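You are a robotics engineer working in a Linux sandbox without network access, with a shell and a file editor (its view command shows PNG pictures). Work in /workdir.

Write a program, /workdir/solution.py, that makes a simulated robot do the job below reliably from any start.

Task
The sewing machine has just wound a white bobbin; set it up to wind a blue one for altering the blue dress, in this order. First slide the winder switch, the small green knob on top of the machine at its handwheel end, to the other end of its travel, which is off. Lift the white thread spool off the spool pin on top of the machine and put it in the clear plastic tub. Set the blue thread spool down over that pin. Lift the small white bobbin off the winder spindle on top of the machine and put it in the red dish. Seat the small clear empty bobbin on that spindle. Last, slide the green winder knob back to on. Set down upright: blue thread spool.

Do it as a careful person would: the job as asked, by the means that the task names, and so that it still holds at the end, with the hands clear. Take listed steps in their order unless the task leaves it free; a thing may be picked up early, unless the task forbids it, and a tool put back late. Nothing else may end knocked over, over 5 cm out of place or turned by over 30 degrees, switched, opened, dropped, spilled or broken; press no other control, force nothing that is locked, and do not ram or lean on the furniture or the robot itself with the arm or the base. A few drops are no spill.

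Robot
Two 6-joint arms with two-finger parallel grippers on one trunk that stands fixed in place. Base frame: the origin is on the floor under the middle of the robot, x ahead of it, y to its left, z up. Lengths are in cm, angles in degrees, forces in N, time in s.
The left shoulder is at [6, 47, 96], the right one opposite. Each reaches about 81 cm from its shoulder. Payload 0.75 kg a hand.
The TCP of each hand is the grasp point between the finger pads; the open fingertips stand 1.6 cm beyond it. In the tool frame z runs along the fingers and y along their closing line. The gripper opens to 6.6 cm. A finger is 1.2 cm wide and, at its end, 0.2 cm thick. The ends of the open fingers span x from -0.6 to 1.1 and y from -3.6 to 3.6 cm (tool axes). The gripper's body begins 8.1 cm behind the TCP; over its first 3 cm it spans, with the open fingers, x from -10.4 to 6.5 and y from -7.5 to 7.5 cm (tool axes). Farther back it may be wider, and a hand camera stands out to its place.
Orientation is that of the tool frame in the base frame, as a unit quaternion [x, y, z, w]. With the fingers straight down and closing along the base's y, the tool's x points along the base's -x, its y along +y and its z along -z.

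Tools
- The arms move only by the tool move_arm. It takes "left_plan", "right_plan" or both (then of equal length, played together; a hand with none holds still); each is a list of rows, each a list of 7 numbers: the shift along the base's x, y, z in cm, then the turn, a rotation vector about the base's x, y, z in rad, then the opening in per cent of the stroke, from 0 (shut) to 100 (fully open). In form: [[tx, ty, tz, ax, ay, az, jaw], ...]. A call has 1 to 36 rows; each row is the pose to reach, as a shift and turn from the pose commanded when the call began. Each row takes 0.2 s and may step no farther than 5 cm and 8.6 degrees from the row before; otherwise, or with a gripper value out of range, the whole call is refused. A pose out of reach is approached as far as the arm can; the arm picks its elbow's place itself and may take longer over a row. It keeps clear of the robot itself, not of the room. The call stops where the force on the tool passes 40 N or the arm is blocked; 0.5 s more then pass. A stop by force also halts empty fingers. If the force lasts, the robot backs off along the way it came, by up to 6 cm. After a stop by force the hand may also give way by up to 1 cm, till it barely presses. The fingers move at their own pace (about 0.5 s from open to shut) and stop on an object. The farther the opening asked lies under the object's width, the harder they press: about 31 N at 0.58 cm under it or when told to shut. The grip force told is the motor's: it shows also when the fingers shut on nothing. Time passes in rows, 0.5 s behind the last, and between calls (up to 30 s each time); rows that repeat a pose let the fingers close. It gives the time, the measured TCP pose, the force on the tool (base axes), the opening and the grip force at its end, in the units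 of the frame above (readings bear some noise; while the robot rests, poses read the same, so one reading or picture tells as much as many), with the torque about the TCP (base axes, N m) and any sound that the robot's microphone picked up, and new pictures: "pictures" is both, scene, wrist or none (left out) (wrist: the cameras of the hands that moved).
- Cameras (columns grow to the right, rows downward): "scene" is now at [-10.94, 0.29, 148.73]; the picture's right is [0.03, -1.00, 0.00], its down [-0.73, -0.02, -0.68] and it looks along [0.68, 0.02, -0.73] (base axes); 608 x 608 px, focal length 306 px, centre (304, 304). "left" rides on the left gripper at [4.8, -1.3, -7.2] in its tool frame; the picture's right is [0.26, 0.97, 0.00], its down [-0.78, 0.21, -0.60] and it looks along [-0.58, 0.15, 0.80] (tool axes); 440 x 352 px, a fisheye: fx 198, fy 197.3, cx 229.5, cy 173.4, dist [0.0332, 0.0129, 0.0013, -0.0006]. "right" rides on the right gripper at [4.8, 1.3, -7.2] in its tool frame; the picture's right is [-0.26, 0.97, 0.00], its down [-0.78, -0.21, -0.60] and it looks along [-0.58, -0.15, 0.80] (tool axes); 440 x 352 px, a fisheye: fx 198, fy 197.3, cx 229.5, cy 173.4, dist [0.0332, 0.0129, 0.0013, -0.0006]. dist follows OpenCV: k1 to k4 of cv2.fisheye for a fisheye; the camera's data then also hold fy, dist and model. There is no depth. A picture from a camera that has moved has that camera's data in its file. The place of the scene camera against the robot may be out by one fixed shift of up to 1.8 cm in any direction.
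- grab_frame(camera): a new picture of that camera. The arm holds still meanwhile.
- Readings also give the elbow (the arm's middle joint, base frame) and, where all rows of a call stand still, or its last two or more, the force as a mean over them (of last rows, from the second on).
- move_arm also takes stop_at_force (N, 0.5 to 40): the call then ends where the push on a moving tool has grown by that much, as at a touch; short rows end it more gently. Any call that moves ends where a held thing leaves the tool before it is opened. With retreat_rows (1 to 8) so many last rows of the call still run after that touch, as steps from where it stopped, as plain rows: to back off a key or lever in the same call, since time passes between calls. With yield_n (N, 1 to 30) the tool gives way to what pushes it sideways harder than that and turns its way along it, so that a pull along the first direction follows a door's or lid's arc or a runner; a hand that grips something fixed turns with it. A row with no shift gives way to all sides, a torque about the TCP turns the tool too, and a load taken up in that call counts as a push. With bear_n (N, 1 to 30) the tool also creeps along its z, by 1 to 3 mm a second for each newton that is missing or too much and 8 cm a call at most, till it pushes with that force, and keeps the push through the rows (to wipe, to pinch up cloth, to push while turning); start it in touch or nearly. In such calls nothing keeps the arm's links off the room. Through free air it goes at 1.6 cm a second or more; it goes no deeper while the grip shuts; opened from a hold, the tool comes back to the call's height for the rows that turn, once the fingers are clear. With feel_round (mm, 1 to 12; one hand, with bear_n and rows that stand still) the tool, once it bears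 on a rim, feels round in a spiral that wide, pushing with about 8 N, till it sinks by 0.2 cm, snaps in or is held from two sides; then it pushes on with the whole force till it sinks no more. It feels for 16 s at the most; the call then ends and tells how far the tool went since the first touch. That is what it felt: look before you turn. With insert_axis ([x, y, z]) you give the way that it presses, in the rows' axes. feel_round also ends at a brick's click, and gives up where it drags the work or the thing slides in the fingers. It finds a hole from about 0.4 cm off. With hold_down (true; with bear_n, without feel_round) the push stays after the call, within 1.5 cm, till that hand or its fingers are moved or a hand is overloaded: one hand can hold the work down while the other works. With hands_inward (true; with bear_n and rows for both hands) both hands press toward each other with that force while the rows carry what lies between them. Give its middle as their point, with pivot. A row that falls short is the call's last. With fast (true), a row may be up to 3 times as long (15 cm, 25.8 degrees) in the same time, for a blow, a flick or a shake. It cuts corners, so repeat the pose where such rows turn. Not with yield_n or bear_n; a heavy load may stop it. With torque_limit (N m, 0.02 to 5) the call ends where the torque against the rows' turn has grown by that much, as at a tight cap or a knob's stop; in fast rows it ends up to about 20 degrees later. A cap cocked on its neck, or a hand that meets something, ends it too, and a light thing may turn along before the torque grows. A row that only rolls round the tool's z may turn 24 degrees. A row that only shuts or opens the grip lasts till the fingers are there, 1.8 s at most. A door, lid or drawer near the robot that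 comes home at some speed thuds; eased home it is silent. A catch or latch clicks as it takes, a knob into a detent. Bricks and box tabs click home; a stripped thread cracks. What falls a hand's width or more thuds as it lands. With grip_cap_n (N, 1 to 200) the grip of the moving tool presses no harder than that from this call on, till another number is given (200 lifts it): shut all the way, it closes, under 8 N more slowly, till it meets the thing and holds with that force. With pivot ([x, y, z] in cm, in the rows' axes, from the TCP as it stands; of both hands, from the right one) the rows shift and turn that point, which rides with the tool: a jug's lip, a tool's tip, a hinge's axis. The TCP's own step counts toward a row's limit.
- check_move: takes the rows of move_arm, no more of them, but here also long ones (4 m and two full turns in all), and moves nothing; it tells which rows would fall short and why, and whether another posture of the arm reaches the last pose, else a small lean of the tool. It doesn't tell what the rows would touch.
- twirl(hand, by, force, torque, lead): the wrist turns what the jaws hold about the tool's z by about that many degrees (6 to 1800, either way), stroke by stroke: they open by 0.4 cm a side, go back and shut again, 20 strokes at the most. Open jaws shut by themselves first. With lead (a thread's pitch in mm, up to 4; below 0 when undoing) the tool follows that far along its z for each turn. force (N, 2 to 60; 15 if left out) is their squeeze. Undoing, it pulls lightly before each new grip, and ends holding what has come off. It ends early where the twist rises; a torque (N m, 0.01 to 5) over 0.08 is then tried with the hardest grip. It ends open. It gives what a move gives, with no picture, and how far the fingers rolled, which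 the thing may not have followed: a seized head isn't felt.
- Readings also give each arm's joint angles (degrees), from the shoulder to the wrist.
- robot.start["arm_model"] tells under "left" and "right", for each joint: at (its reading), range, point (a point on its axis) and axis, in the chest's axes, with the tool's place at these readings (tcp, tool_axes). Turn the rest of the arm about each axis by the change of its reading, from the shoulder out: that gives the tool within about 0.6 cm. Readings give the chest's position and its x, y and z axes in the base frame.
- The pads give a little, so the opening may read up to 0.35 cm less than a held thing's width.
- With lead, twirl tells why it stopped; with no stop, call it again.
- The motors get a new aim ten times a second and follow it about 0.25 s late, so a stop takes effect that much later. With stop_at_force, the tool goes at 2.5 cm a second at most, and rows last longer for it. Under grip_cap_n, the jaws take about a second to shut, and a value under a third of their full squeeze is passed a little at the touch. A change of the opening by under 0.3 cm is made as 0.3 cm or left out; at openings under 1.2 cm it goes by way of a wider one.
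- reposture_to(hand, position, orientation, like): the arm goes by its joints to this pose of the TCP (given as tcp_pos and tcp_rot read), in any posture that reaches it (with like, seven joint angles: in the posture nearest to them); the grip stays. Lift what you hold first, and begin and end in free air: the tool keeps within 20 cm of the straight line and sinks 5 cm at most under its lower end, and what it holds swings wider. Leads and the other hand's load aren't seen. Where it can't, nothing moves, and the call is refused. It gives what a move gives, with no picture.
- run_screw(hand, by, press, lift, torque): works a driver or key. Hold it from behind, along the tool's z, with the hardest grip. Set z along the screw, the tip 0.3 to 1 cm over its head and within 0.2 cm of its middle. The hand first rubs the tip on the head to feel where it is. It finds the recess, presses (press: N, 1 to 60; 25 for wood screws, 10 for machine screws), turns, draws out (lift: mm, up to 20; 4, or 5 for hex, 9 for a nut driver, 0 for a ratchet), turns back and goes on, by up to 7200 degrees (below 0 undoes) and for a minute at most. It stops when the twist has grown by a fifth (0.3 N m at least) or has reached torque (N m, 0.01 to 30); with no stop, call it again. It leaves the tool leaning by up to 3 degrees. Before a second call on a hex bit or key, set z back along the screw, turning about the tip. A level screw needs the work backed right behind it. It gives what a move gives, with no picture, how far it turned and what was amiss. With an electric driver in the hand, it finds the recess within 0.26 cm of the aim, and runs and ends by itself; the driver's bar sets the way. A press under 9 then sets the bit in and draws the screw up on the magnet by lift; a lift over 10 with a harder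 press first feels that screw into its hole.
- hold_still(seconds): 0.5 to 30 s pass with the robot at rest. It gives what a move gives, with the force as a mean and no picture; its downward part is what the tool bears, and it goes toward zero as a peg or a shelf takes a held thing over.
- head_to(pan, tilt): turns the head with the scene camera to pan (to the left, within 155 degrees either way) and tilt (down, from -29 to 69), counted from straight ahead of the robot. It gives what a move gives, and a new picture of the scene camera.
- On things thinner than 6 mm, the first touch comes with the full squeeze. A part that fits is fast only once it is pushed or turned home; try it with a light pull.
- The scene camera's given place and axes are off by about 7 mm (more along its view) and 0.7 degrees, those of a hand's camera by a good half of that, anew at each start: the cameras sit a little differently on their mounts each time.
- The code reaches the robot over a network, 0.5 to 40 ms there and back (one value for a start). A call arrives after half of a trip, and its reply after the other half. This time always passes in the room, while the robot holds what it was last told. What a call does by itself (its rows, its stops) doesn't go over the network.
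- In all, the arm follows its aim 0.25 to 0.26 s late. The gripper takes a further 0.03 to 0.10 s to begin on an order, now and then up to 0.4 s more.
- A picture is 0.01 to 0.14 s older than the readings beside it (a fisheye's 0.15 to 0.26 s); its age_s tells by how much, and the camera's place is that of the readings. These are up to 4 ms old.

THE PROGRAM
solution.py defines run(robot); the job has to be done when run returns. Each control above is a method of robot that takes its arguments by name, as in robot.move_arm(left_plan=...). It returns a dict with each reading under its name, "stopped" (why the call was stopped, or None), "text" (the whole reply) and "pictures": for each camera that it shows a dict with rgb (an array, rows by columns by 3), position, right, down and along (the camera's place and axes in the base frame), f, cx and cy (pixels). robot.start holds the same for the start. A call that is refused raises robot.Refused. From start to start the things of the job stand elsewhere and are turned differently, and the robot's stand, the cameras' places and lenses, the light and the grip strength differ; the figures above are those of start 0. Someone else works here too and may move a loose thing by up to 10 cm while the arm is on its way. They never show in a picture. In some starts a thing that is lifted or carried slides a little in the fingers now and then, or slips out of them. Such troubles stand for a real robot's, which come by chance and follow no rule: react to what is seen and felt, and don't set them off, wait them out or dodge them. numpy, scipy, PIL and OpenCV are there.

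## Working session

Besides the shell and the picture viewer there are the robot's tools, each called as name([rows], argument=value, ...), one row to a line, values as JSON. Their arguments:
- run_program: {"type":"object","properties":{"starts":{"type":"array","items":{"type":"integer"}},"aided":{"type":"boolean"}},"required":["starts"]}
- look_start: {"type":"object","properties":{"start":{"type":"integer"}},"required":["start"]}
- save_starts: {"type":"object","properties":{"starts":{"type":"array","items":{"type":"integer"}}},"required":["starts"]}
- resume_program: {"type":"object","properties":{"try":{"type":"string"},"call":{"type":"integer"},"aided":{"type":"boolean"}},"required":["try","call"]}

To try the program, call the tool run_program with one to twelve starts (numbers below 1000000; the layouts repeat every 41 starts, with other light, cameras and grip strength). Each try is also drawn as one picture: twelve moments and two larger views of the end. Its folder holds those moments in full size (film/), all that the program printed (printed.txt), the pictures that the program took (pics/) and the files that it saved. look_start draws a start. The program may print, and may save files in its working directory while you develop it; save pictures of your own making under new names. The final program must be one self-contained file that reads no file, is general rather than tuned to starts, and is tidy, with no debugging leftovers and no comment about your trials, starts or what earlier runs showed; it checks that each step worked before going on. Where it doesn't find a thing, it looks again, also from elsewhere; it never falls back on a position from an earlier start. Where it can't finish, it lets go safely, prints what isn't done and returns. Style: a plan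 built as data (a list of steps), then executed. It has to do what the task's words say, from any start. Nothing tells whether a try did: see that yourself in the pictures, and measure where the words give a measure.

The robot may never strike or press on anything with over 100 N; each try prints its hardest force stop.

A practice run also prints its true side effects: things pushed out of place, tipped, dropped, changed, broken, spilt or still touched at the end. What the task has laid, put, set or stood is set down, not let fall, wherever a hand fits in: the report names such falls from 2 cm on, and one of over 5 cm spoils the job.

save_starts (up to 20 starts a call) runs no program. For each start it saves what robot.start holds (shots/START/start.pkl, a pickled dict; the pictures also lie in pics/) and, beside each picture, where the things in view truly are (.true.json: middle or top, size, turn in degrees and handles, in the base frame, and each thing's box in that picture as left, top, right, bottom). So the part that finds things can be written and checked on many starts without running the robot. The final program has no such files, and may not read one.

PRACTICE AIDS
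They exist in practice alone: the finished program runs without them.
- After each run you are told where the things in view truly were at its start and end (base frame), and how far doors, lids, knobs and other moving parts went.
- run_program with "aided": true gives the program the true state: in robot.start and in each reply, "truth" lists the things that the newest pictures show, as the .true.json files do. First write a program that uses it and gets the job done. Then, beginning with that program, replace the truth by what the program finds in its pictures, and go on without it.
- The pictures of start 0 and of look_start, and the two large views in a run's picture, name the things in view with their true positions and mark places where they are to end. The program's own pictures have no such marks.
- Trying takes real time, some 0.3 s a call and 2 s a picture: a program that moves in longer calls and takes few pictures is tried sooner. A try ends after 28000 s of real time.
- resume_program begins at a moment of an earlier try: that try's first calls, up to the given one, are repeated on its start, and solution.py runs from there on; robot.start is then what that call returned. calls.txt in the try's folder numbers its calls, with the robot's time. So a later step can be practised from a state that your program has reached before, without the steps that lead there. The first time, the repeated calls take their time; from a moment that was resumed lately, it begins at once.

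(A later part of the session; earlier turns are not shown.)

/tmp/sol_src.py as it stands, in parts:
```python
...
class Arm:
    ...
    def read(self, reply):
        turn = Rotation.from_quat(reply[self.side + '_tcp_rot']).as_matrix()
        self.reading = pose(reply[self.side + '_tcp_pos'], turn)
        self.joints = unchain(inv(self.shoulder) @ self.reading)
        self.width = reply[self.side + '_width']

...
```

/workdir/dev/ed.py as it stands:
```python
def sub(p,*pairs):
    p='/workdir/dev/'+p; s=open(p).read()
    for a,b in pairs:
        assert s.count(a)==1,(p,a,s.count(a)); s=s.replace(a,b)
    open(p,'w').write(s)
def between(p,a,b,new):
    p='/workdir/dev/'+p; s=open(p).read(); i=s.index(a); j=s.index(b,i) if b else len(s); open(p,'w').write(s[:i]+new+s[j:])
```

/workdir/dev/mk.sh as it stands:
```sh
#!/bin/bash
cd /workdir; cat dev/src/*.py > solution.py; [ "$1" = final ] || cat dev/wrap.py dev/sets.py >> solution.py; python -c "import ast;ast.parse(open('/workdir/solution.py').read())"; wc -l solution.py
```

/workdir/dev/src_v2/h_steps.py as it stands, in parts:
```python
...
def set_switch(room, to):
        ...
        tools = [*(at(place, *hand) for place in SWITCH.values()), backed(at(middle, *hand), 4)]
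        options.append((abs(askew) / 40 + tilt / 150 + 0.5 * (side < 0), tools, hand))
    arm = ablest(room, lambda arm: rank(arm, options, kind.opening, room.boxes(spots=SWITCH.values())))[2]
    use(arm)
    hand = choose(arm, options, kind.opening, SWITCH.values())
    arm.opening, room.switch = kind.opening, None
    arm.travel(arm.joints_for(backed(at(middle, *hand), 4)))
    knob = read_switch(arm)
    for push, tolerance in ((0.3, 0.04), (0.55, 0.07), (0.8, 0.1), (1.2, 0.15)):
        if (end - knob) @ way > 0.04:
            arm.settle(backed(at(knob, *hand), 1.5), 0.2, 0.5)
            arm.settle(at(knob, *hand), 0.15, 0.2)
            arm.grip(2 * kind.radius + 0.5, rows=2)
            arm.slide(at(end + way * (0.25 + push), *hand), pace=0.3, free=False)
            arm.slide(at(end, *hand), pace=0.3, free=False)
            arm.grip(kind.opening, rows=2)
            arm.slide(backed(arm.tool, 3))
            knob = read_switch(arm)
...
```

```bash
cd /workdir; sed -n '/== read_switch/,/== search/p' runs/022_start201/log.txt | head -60 | grep -v 'machine share\|look True' | sed 's/dq \[[^]]*\]//' | cut -c1-170; cat /tmp/st_a.txt /tmp/st_b.txt | sed 's/[lr]m-\?[0-9.]* //g; s/<[0-9]*> //g' | cut -c1-520
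```

```text
== read_switch call5 ['left']
    fit#11 call6 green share 0.93 n 55 moved [ 0.71  0.01 -0.  ] [-0. -0.  0.]
  l call7 t25 n4 at [-0.09 -2.41 31.64] err [-0.09 -0.   -0.22]  w 3.38 F [-3.3, 2.3, -4.8]
  l call8 t27 n2 at [ 0.   -2.82 30.62] err [-0.   -0.08  0.44]  w 3.38 F [9.4, -6.1, 9.3]
  l call9 t28 n2 at [ 0.04 -2.74 30.13] err [ 0.04 -0.   -0.05]  w 3.38 F [-13.8, 7.1, -9.0]
  grip call10 2.1 -> 2.09 0.0
  l call11 t33 n10 C at [-1.11 -2.63 29.9 ] err [ 0.84  0.12 -0.28]  w 2.09 F [-2.8, 4.0, -5.0]
  l call12 t34 n3 C at [-1.22 -2.65 29.99] err [ 0.18  0.1  -0.19]  w 2.13 F [-7.9, 4.9, -4.6]
  grip call13 3.4 -> 3.38 0.0
  l call14 t38 n5 at [-1.02 -2.12 32.87] err [ 0.19 -0.12 -0.41]  w 3.38 F [7.9, -4.7, 4.8]
== read_switch call14 ['left']
    fit#13 call15 green share 1.00 n 62 moved [-0.23  0.   -0.01] [-0. -0. -0.]
  l call16 t40 n2 at [-0.77 -2.4  31.87] err [0.16 0.01 0.01]  w 3.38 F [-15.5, 7.9, -10.2]
  l call17 t42 n3 at [-0.86 -2.84 30.34] err [ 0.07 -0.1   0.16]  w 3.38 F [6.3, -3.7, 4.2]
  grip call18 2.1 -> 2.09 0.0
  l call19 t46 n7 C at [-1.61 -2.7  29.92] err [ 0.59  0.04 -0.27]  w 2.13 F [6.9, -2.0, 0.0]
  l call20 t48 n2 C at [-1.4  -2.7  30.19] err [ 0.    0.04 -0.  ]  w 2.09 F [11.5, -6.2, 7.5]
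  grip call21 3.4 -> 3.38 0.2
  l call22 t51 n5 at [-1.49 -2.02 33.79] err [-0.1   0.01  0.27]  w 3.38 F [4.9, -3.0, 4.9]
== read_switch call22 ['left']
    fit#15 call23 green share 0.91 n 58 moved [-0.66  0.01 -0.01] [-0. -0. -0.]
== search call23 ['', 'tub']
== read_switch call207 ['left']
    fit#170 call208 green share 0.98 n 55 moved [-0.64  0.01 -0.  ] [ 0. -0. -0.]
  l call209 t511 n4 at [-1.34 -2.36 31.9 ] err [-0.    0.05  0.04]  w 3.31 F [-12.9, 7.0, -10.2]
  l call210 t513 n3 at [-1.38 -2.69 30.16] err [-0.04  0.05 -0.03]  w 3.31 F [-1.9, 1.0, -1.9]
  grip call211 2.1 -> 2.13 0.1
  l call212 t518 n10 C at [ 0.29 -2.83 30.1 ] err [-0.26 -0.08 -0.08]  w 2.13 F [-3.4, -0.6, -4.7]
  l call213 t519 n2 C at [ 0.16 -2.71 30.07] err [ 0.16  0.03 -0.11]  w 2.13 F [-8.2, 4.0, -7.4]
  grip call214 3.4 -> 3.42 0.1
  l call215 t523 n5 at [ 0.14 -2.03 33.8 ] err [ 0.01 -0.01  0.23]  w 3.42 F [13.4, -7.2, 10.4]
== read_switch call215 ['left']
    fit#172 call216 green share 0.97 n 58 moved [ 0.71  0.   -0.  ] [-0. -0. -0.]
  route 2
  l call217 t529 n21 at [ 3.46 31.45 39.94] err [ 0.1  -0.18  0.22]  w 3.42 F [6.0, -2.4, 8.0]
seed 0 yaw 45 R [-71.    9.5] L [-33.52  38.49] R [-99.99 -27.98] {'tub': [-8.0, 75.0], 'blue': [-7.0, -10.0], 'dish': [-2.0, -26.0], 'clea': [0.0, -11.0]} 34 [57.24 43.27] t184 n73 cpu159 lS(-90,15) lT(-40,30) lP(120,7)+0.7 lT(20,45) lP(-40,0)+1.0 lT(-80,20) lP(-50,0)@-12,-15,0+0.4 lT(-30,45) lP(-60,0)+0.6 !! !! !! !! !! !! !! !! !! !! !! !! !! !! !! !! not done: seat the clear bobbin on the spindle (no hand has room at the clear bobbin) not done: slide the winder switch to on
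seed 2 yaw 45 R [-51.   14.5] L [-13.52  43.49] R [-79.99 -22.98] {'tub': [-8.0, 75.0], 'blue': [-7.0, -10.0], 'dish': [-2.0, -26.0], 'clea': [0.0, -11.0]} 34 [44.22 25.49] t182 n73 cpu216 lS(-90,15) lT(-70,30) lP(140,7)+0.7 lT(10,50) lP(-70,0)+1.0 lT(-110,20) lP(-50,0)@-12,-15,0-0.2 lT(-50,45) lP(-40,0)+0.0 !! !! !! !! !! !! !! !! !! !! !! !! !! !! !! !! not done: seat the clear bobbin on the spindle (no hand has room at the clear bobbin) not done: slide the winder switch to on
seed 4 yaw 45 R [-71.    9.5] L [-33.52  38.49] R [-99.99 -27.98] {'tub': [-4.0, 68.0], 'blue': [-12.0, -7.0], 'dish': [-12.0, -23.0], 'clea': [0.0, -11.0]} 29 [56.54 43.25] t232 n95 cpu114 lS(-90,15) lT(-40,30) lP(100,7)+0.7 lT(-10,35) lP(-40,0)+1.0 lT(-80,25) lP(-70,0)+0.9 lT(20,50) lP(-40,0)@-13,-7,0+0.3 <None> lT(-30,20) lP(-110,0)+0.6 <None> lS(-90,15) <2>
seed 6 yaw 45 R [-76.   -0.5] L [-38.52  28.49] R [-104.99  -37.98] {'tub': [-7.0, 58.0], 'blue': [2.0, -13.0], 'dish': [-11.0, -26.0], 'clea': [4.0, -26.0]} 18 [53.38 55.36] t202 n81 cpu48 lS(-90,15) lT(-30,30) lP(90,7)+0.8 lT(30,45) lP(-30,0)+1.0 lT(-110,20) lP(-60,0)+0.9 lT(-50,35) lP(50,0)+0.6 lS(-90,15) <2>
seed 8 yaw -45 R [-86.   44.5] L [-114.99   81.98] R [-48.52  15.51] {'tub': [-4.0, 68.0], 'blue': [-12.0, -7.0], 'dish': [-12.0, -23.0], 'clea': [0.0, -11.0]} 29 [ 29.33 -92.29] t211 n84 cpu55 rS(-90,20) rT(-10,30) rP(60,0)-0.0 rT(10,35) rP(-10,0)+1.0 <None> rT(40,20) rP(-50,0)+0.9 rT(50,40) rP(60,0)+0.6 rS(-90,20) <2>
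seed 10 yaw 45 R [-66.   -0.5] L [-28.52  28.49] R [-94.99 -37.98] {'tub': [-12.0, 69.0], 'blue': [4.0, -16.0], 'dish': [-8.0, -24.0], 'clea': [4.0, -25.0]} 31 [46.31 47.86] t203 n82 cpu45 lS(90,15) lT(-30,30) lP(110,0)+0.8 lT(20,30) lP(-30,0)+1.0 <None> lT(50,20) lP(-70,0)+0.9 lT(-10,25) lP(50,0)+0.6 lS(90,15) <2>
seed 12 yaw -45 R [-81.   34.5] L [-109.99   71.98] R [-43.52   5.51] {'tub': [-1.0, 60.0], 'blue': [7.0, -13.0], 'dish': [-10.0, -16.0], 'clea': [1.0, -11.0]} 25 [ 32.18 -82.86] t194 n80 cpu48 rS(90,15) rT(0,30) rP(50,7)-0.0 rT(40,30) rP(0,0)+1.0 <None> rT(50,20) rP(0,0)+0.8 rT(90,35) rP(50,0)+0.7 <None> rS(90,15)
seed 14 yaw 45 R [-81.   -5.5] L [-43.52  23.49] R [-109.99  -42.98] {'tub': [-7.0, 49.0], 'blue': [-2.0, -11.0], 'dish': [-7.0, -23.0], 'clea': [5.0, -23.0]} 6 [52.11 59.54] t199 n81 cpu45 lS(-90,15) lT(-20,30) lP(0,7)+0.7 lT(20,60) lP(0,0)+0.9 <None> lT(40,20) lP(-50,0)+0.9 lT(-30,30) lP(50,0)+0.6 lS(-90,15) <2>
seed 16 yaw 45 R [-81.   -5.5] L [-43.52  23.49] R [-109.99  -42.98] {'tub': [-8.0, 56.0], 'blue': [-2.0, -27.0], 'dish': [-14.0, -29.0], 'clea': [-1.0, -20.0]} 22 [53.84 61.25] t197 n81 cpu32 lS(-90,15) lT(-20,30) lP(110,0)+0.7 lT(-50,30) lP(-20,0)+1.0 lT(-80,20) lP(-60,0)+0.9 lT(-40,20) lP(40,0)+0.6 lS(-90,15)
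seed 1 yaw -45 R [-76.   39.5] L [-104.99   76.98] R [-38.52  10.51] {'tub': [-11.0, 65.0], 'blue': [-2.0, -29.0], 'dish': [-7.0, -18.0], 'clea': [0.0, -11.0]} 19 [ 25.36 -81.39] t197 n79 cpu61 rS(90,20) rT(0,30) rP(130,0)+0.4 rT(-80,30) rP(0,0)+1.0 rT(50,20) rP(-10,0)+0.8 rT(70,35) rP(50,0)+0.6 <None> rS(90,20) <2>
seed 3 yaw 45 R [-61.    4.5] L [-23.52  33.49] R [-89.99 -32.98] {'tub': [0.0, 75.0], 'blue': [3.0, -10.0], 'dish': [-12.0, -22.0], 'clea': [-2.0, -18.0]} 33 [44.24 41.17] t218 n85 cpu79 lS(90,15) lT(-40,30) lP(90,7)+0.8 lT(50,55) lP(-50,0)+1.0 <None> lT(-110,20) lP(-80,0)+0.9 lT(-10,20) lP(-110,0)+0.6 lS(90,15) <2>
seed 5 yaw -45 R [-81.   34.5] L [-109.99   71.98] R [-43.52   5.51] {'tub': [-3.0, 54.0], 'blue': [-1.0, -26.0], 'dish': [-13.0, -20.0], 'clea': [-2.0, -15.0]} 27 [ 32.26 -82.21] t207 n83 cpu78 rS(90,20) rT(0,30) rP(70,7)+0.8 rT(-70,30) rP(0,0)+1.0 rT(50,20) rP(-80,0)+0.8 rT(30,20) rP(50,0)+0.7 rS(90,15) <2>
seed 7 yaw -45 R [-76.   39.5] L [-104.99   76.98] R [-38.52  10.51] {'tub': [-10.0, 69.0], 'blue': [4.0, -20.0], 'dish': [-10.0, -20.0], 'clea': [4.0, -14.0]} 38 [ 25.09 -81.94] t209 n84 cpu49 rS(90,20) rT(0,30) rP(110,0)+0.3 rT(0,30) rP(0,0)+1.0 rT(50,20) rP(-80,0)+0.8 rT(40,20) rP(50,0)+0.7 rS(90,20) <2>
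seed 9 yaw 45 R [-81.   -0.5] L [-43.52  28.49] R [-109.99  -37.98] {'tub': [-7.0, 54.0], 'blue': [-2.0, -26.0], 'dish': [-12.0, -19.0], 'clea': [-1.0, -19.0]} 17 [56.68 58.52] t196 n81 cpu65 lS(-90,20) lT(-20,30) lP(-40,7)+0.7 lT(-50,35) lP(-20,0)+1.0 lT(-80,20) lP(-60,0)+0.9 lT(-40,20) lP(-80,0)+0.5 lS(-90,20)
seed 11 yaw 45 R [-76.    4.5] L [-38.52  33.49] R [-104.99  -32.98] {'tub': [-6.0, 66.0], 'blue': [4.0, -11.0], 'dish': [-12.0, -28.0], 'clea': [1.0, -23.0]} 5 [56.9  50.38] t76 n27 cpu139 lS(-90,15) lT(-30,30) lP(90,0)+0.8 !! !! !! !! !! !! !! !! !! !! !! !! !! !! !! !! not done: set the blue spool on the pin (no hand has room at the blue spool) not done: put the white bobbin in the dish not done: seat the clear bobbin on the spindle not done: slide the winder switch to on
seed 13 yaw -45 R [-81.   44.5] L [-109.99   81.98] R [-43.52  15.51] {'tub': [-12.0, 61.0], 'blue': [-2.0, -24.0], 'dish': [-12.0, -20.0], 'clea': [0.0, -11.0]} 36 [ 26.65 -89.2 ] t206 n84 cpu38 rS(-90,15) rT(-10,30) rP(-30,0)+0.7 rT(-20,30) rP(-10,0)+1.0 rT(50,20) rP(-30,0)+0.8 rT(80,35) rP(50,0)+0.6 rS(-90,15) <2>
seed 15 yaw -45 R [-86.   39.5] L [-114.99   76.98] R [-48.52  10.51] {'tub': [-10.0, 69.0], 'blue': [4.0, -20.0], 'dish': [-10.0, -20.0], 'clea': [4.0, -14.0]} 38 [ 33.15 -88.69] t207 n83 cpu43 rS(-90,15) rT(0,35) rP(60,0)-0.1 rT(-20,30) rP(0,0)+1.0 rT(50,25) rP(-10,0)+0.8 rT(40,25) rP(50,0)+0.7 rS(-90,15) <2>
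seed 17 yaw 0 R [-51.   19.5] L [-45.   66.5] R [-45.  -27.5] {'tub': [-1.0, 49.0], 'blue': [2.0, -24.0], 'dish': [-10.0, -25.0], 'clea': [0.0, -11.0]} 30 [ 50.73 -20.07] t231 n97 cpu64 rS(90,20) rT(40,50) rP(50,0)@-1,20,28+1.1 lT(-50,50) lP(-100,14)+0.6 rT(-40,40) rP(40,0)+0.9 rT(50,20) rP(50,0)+0.8 rT(90,35) rP(50,0)+0.8 <None> rS(90,20)
seed 19 yaw -45 R [-76.   44.5] L [-104.99   81.98] R [-38.52  15.51] {'tub': [-11.0, 59.0], 'blue': [4.0, -22.0], 'dish': [-1.0, -13.0], 'clea': [6.0, -28.0]} 24 [ 22.31 -84.62] t200 n79 cpu45 rS(90,15) rT(-10,30) rP(140,0)+0.7 rT(-10,30) rP(-10,0)+1.0 rT(60,40) rP(80,0)+0.6 rT(-40,20) rP(50,0)+0.7 rS(90,15) <2>
seed 21 yaw -45 R [-71.   39.5] L [-99.99  76.98] R [-33.52  10.51] {'tub': [-0.0, 74.0], 'blue': [-3.0, -13.0], 'dish': [-11.0, -25.0], 'clea': [-1.0, -27.0]} 12 [ 21.75 -79.29] t207 n82 cpu30 rS(90,20) rT(0,45) rP(50,7)-0.0 rT(20,35) rP(0,0)+1.0 rT(50,20) rP(-90,0)+0.8 rT(-10,20) rP(50,0)+0.7 rS(90,20) <2>
seed 23 yaw -45 R [-76.   34.5] L [-104.99   71.98] R [-38.52   5.51] {'tub': [-10.0, 69.0], 'blue': [-3.0, -16.0], 'dish': [-14.0, -18.0], 'clea': [-1.0, -24.0]} 1 [ 29.23 -78.55] t205 n82 cpu31 rS(90,20) rT(0,30) rP(60,0)-0.1 rT(20,30) rP(0,0)+1.0 rT(50,20) rP(-90,0)+0.8 rT(-70,20) rP(50,0)+0.7 rS(90,20) <3>
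```

View /workdir/runs/022_start201/film.png

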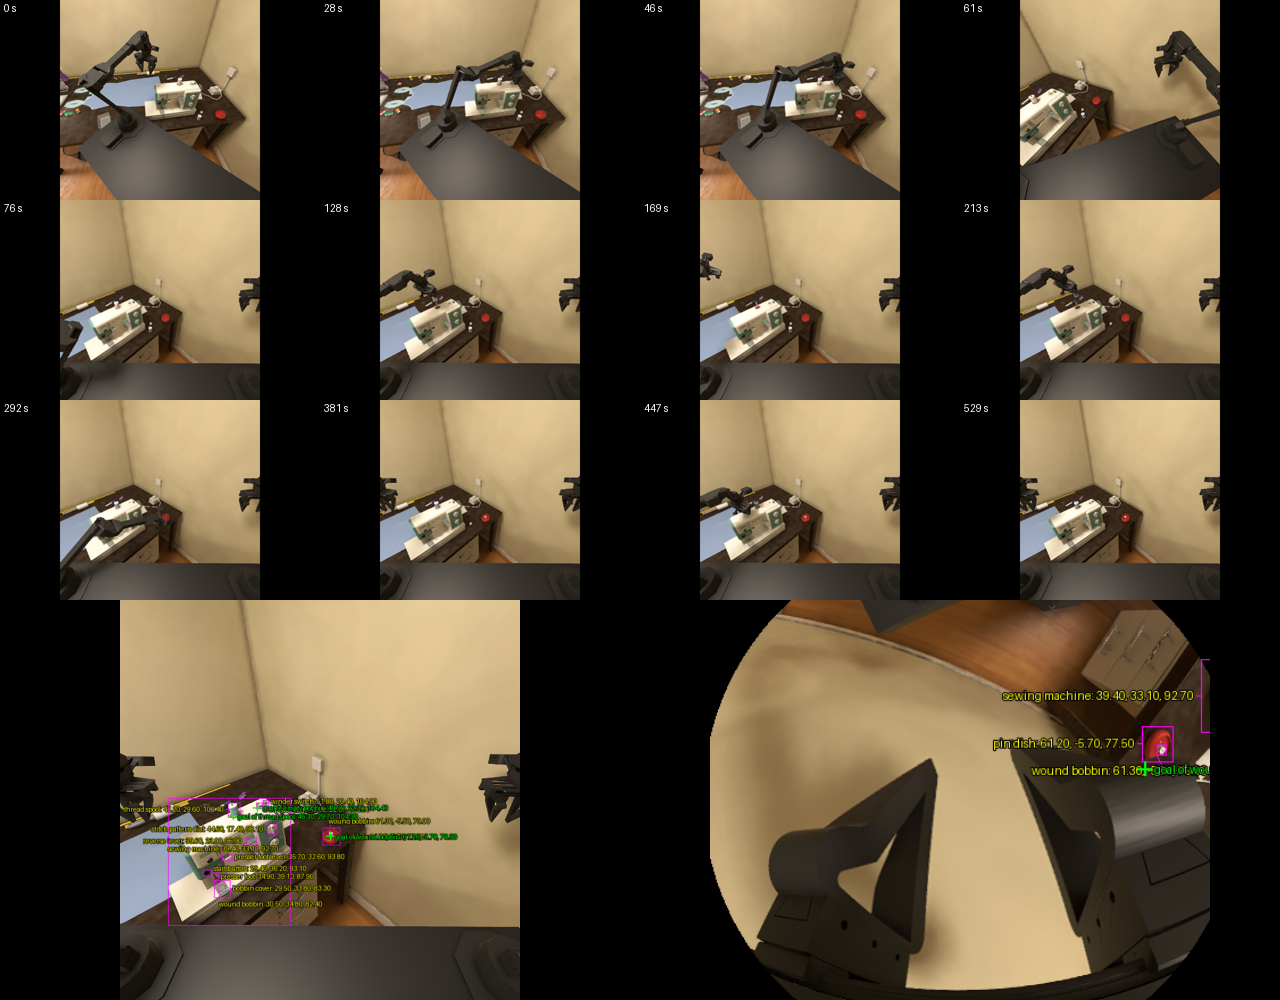

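```bash
cd /workdir; python - <<'E'
import re,glob,numpy as np
first=[];seq=[]
for p in sorted(glob.glob('/workdir/runs/0[12][1245679]*/log.txt')):
    r=[float(x) for x in re.findall(r'green share [\d.]+ n \d+ moved \[ ?(-?[\d.]+)',open(p).read())]
    if r and p.split('/')[-2]>'014': first.append(r[0]); seq.append(r)
print(np.round([np.mean(first),np.std(first),min(first),max(first)],3))
print(sorted(x for r in seq for x in r[1:] if x<0))
print(sorted(x for r in seq for x in r[1:] if x>0))
E
```

```text
[0.697 0.012 0.66  0.72 ]
[-0.73, -0.73, -0.72, -0.72, -0.72, -0.72, -0.72, -0.72, -0.72, -0.72, -0.72, -0.72, -0.72, -0.72, -0.72, -0.72, -0.72, -0.71, -0.71, -0.71, -0.71, -0.71, -0.71, -0.71, -0.71, -0.71, -0.71, -0.71, -0.71, -0.71, -0.71, -0.71, -0.71, -0.71, -0.71, -0.71, -0.71, -0.71, -0.71, -0.71, -0.7, -0.7, -0.7, -0.7, -0.7, -0.7, -0.7, -0.7, -0.7, -0.7, -0.7, -0.7, -0.7, -0.7, -0.7, -0.7, -0.7, -0.7, -0.7, -0.7, -0.7, -0.7, -0.7, -0.7, -0.7, -0.7, -0.69, -0.69, -0.69, -0.69, -0.69, -0.69, -0.69, -0.69, -0.69, -0.69, -0.69, -0.69, -0.69, -0.68, -0.68, -0.67, -0.67, -0.66, -0.65, -0.64, -0.64, -0.64, -0.61, -0.52, -0.52, -0.49, -0.45, -0.23]
[0.53, 0.58, 0.63, 0.66, 0.67, 0.67, 0.68, 0.68, 0.68, 0.68, 0.68, 0.68, 0.68, 0.68, 0.68, 0.68, 0.68, 0.69, 0.69, 0.69, 0.69, 0.69, 0.69, 0.69, 0.69, 0.69, 0.69, 0.69, 0.69, 0.69, 0.69, 0.69, 0.7, 0.7, 0.7, 0.7, 0.7, 0.7, 0.7, 0.7, 0.7, 0.71, 0.71, 0.72, 0.72]
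```

```bash
cd /workdir; python - <<'E'
import sys; sys.path.insert(0,'/workdir/dev')
from ed import *
sub('src/h_steps.py',
("""((0.3, 0.04), (0.55, 0.07), (0.8, 0.1), (1.2, 0.15)):
        if (end - knob) @ way > 0.04:""","""((0.35, 0.03), (0.6, 0.035), (0.9, 0.06), (1.3, 0.15)):
        if (end - knob) @ way > 0.03:"""))
E
dev/mk.sh; sleep 420; cat /tmp/st_a.txt /tmp/st_b.txt | grep -c seed; cat /tmp/st_a.txt /tmp/st_b.txt | grep '!!\|Error' | sed 's/[lr]m-\?[0-9.]* //g; s/<[0-9]*> //g; s/\(!! \)\+/!! /g' | cut -c1-420
```

```text
1655 solution.py
37
seed 0 yaw 45 R [-71.    9.5] L [-33.52  38.49] R [-99.99 -27.98] {'tub': [-8.0, 75.0], 'blue': [-7.0, -10.0], 'dish': [-2.0, -26.0], 'clea': [0.0, -11.0]} 34 [57.24 43.27] t184 n73 cpu159 lS(-90,15) lT(-40,30) lP(120,7)+0.7 lT(20,45) lP(-40,0)+1.0 lT(-80,20) lP(-50,0)@-12,-15,0+0.4 lT(-30,45) lP(-60,0)+0.6 !! not done: seat the clear bobbin on the spindle (no hand has room at the clear bobbin) not done: slide the wi
seed 2 yaw 45 R [-51.   14.5] L [-13.52  43.49] R [-79.99 -22.98] {'tub': [-8.0, 75.0], 'blue': [-7.0, -10.0], 'dish': [-2.0, -26.0], 'clea': [0.0, -11.0]} 34 [44.22 25.49] t182 n73 cpu216 lS(-90,15) lT(-70,30) lP(140,7)+0.7 lT(10,50) lP(-70,0)+1.0 lT(-110,20) lP(-50,0)@-12,-15,0-0.2 lT(-50,45) lP(-40,0)+0.0 !! not done: seat the clear bobbin on the spindle (no hand has room at the clear bobbin) not done: slide the w
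seed 20 yaw 45 R [-66.    4.5] L [-28.52  33.49] R [-94.99 -32.98] {'tub': [-12.0, 61.0], 'blue': [-2.0, -24.0], 'dish': [-12.0, -20.0], 'clea': [0.0, -11.0]} 36 [50.06 42.79] t150 n58 cpu91 lS(-90,15) lT(-40,30) lP(-30,0)+0.7 lT(-50,30) lP(-40,0)+1.0 lT(-110,20) lP(-70,0)+0.9 !! not done: seat the clear bobbin on the spindle (no hand has room at the clear bobbin) not done: slide the winder switch to on
seed 30 yaw 45 R [-51.   14.5] L [-13.52  43.49] R [-79.99 -22.98] {'tub': [-12.0, 74.0], 'blue': [6.0, -25.0], 'dish': [-8.0, -25.0], 'clea': [4.0, -20.0]} 4 [46.35 25.56] t80 n28 cpu75 lS(-90,15) lT(-70,30) lP(70,20)+0.4 !! not done: set the blue spool on the pin (no hand has room at the blue spool) not done: put the white bobbin in the dish not done: seat the clear bobbin on the spindle not done: slide the winder 
seed 32 yaw 45 R [-56.    9.5] L [-18.52  38.49] R [-84.99 -27.98] {'tub': [-12.0, 61.0], 'blue': [-2.0, -24.0], 'dish': [-12.0, -20.0], 'clea': [0.0, -11.0]} 36 [46.9  31.65] t150 n59 cpu65 lS(-90,15) lT(-60,30) lP(150,0)+0.5 lT(-40,45) lP(-60,0)+1.0 lT(-110,20) lP(-90,0)+0.9 !! not done: seat the clear bobbin on the spindle (no hand has room at the clear bobbin) not done: slide the winder switch to on
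seed 11 yaw 45 R [-76.    4.5] L [-38.52  33.49] R [-104.99  -32.98] {'tub': [-6.0, 66.0], 'blue': [4.0, -11.0], 'dish': [-12.0, -28.0], 'clea': [1.0, -23.0]} 5 [56.9  50.38] t76 n27 cpu139 lS(-90,15) lT(-30,30) lP(90,0)+0.8 !! not done: set the blue spool on the pin (no hand has room at the blue spool) not done: put the white bobbin in the dish not done: seat the clear bobbin on the spindle not done: slide the winde
seed 33 yaw 45 R [-66.    4.5] L [-28.52  33.49] R [-94.99 -32.98] {'tub': [-12.0, 61.0], 'blue': [-2.0, -24.0], 'dish': [-12.0, -20.0], 'clea': [0.0, -11.0]} 36 [49.5  43.75] t151 n58 cpu72 lS(-90,15) lT(-40,30) lP(140,7)+0.7 lT(-50,30) lP(-40,0)+1.0 lT(-110,20) lP(-70,0)+0.9 !! not done: seat the clear bobbin on the spindle (no hand has room at the clear bobbin) not done: slide the winder switch to on
seed 39 yaw 45 R [-66.   14.5] L [-28.52  43.49] R [-94.99 -22.98] {'tub': [-2.0, 64.0], 'blue': [2.0, -19.0], 'dish': [-10.0, -23.0], 'clea': [7.0, -12.0]} 40 [56.19 37.57] t151 n59 cpu80 lS(-90,15) lT(-50,30) lP(-40,0)+0.7 lT(-30,35) lP(-50,0)+1.0 <None> lT(-70,35) lP(-70,0)+0.9 !! not done: seat the clear bobbin on the spindle (no hand has room at the clear bobbin) not done: slide the winder switch to on
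```

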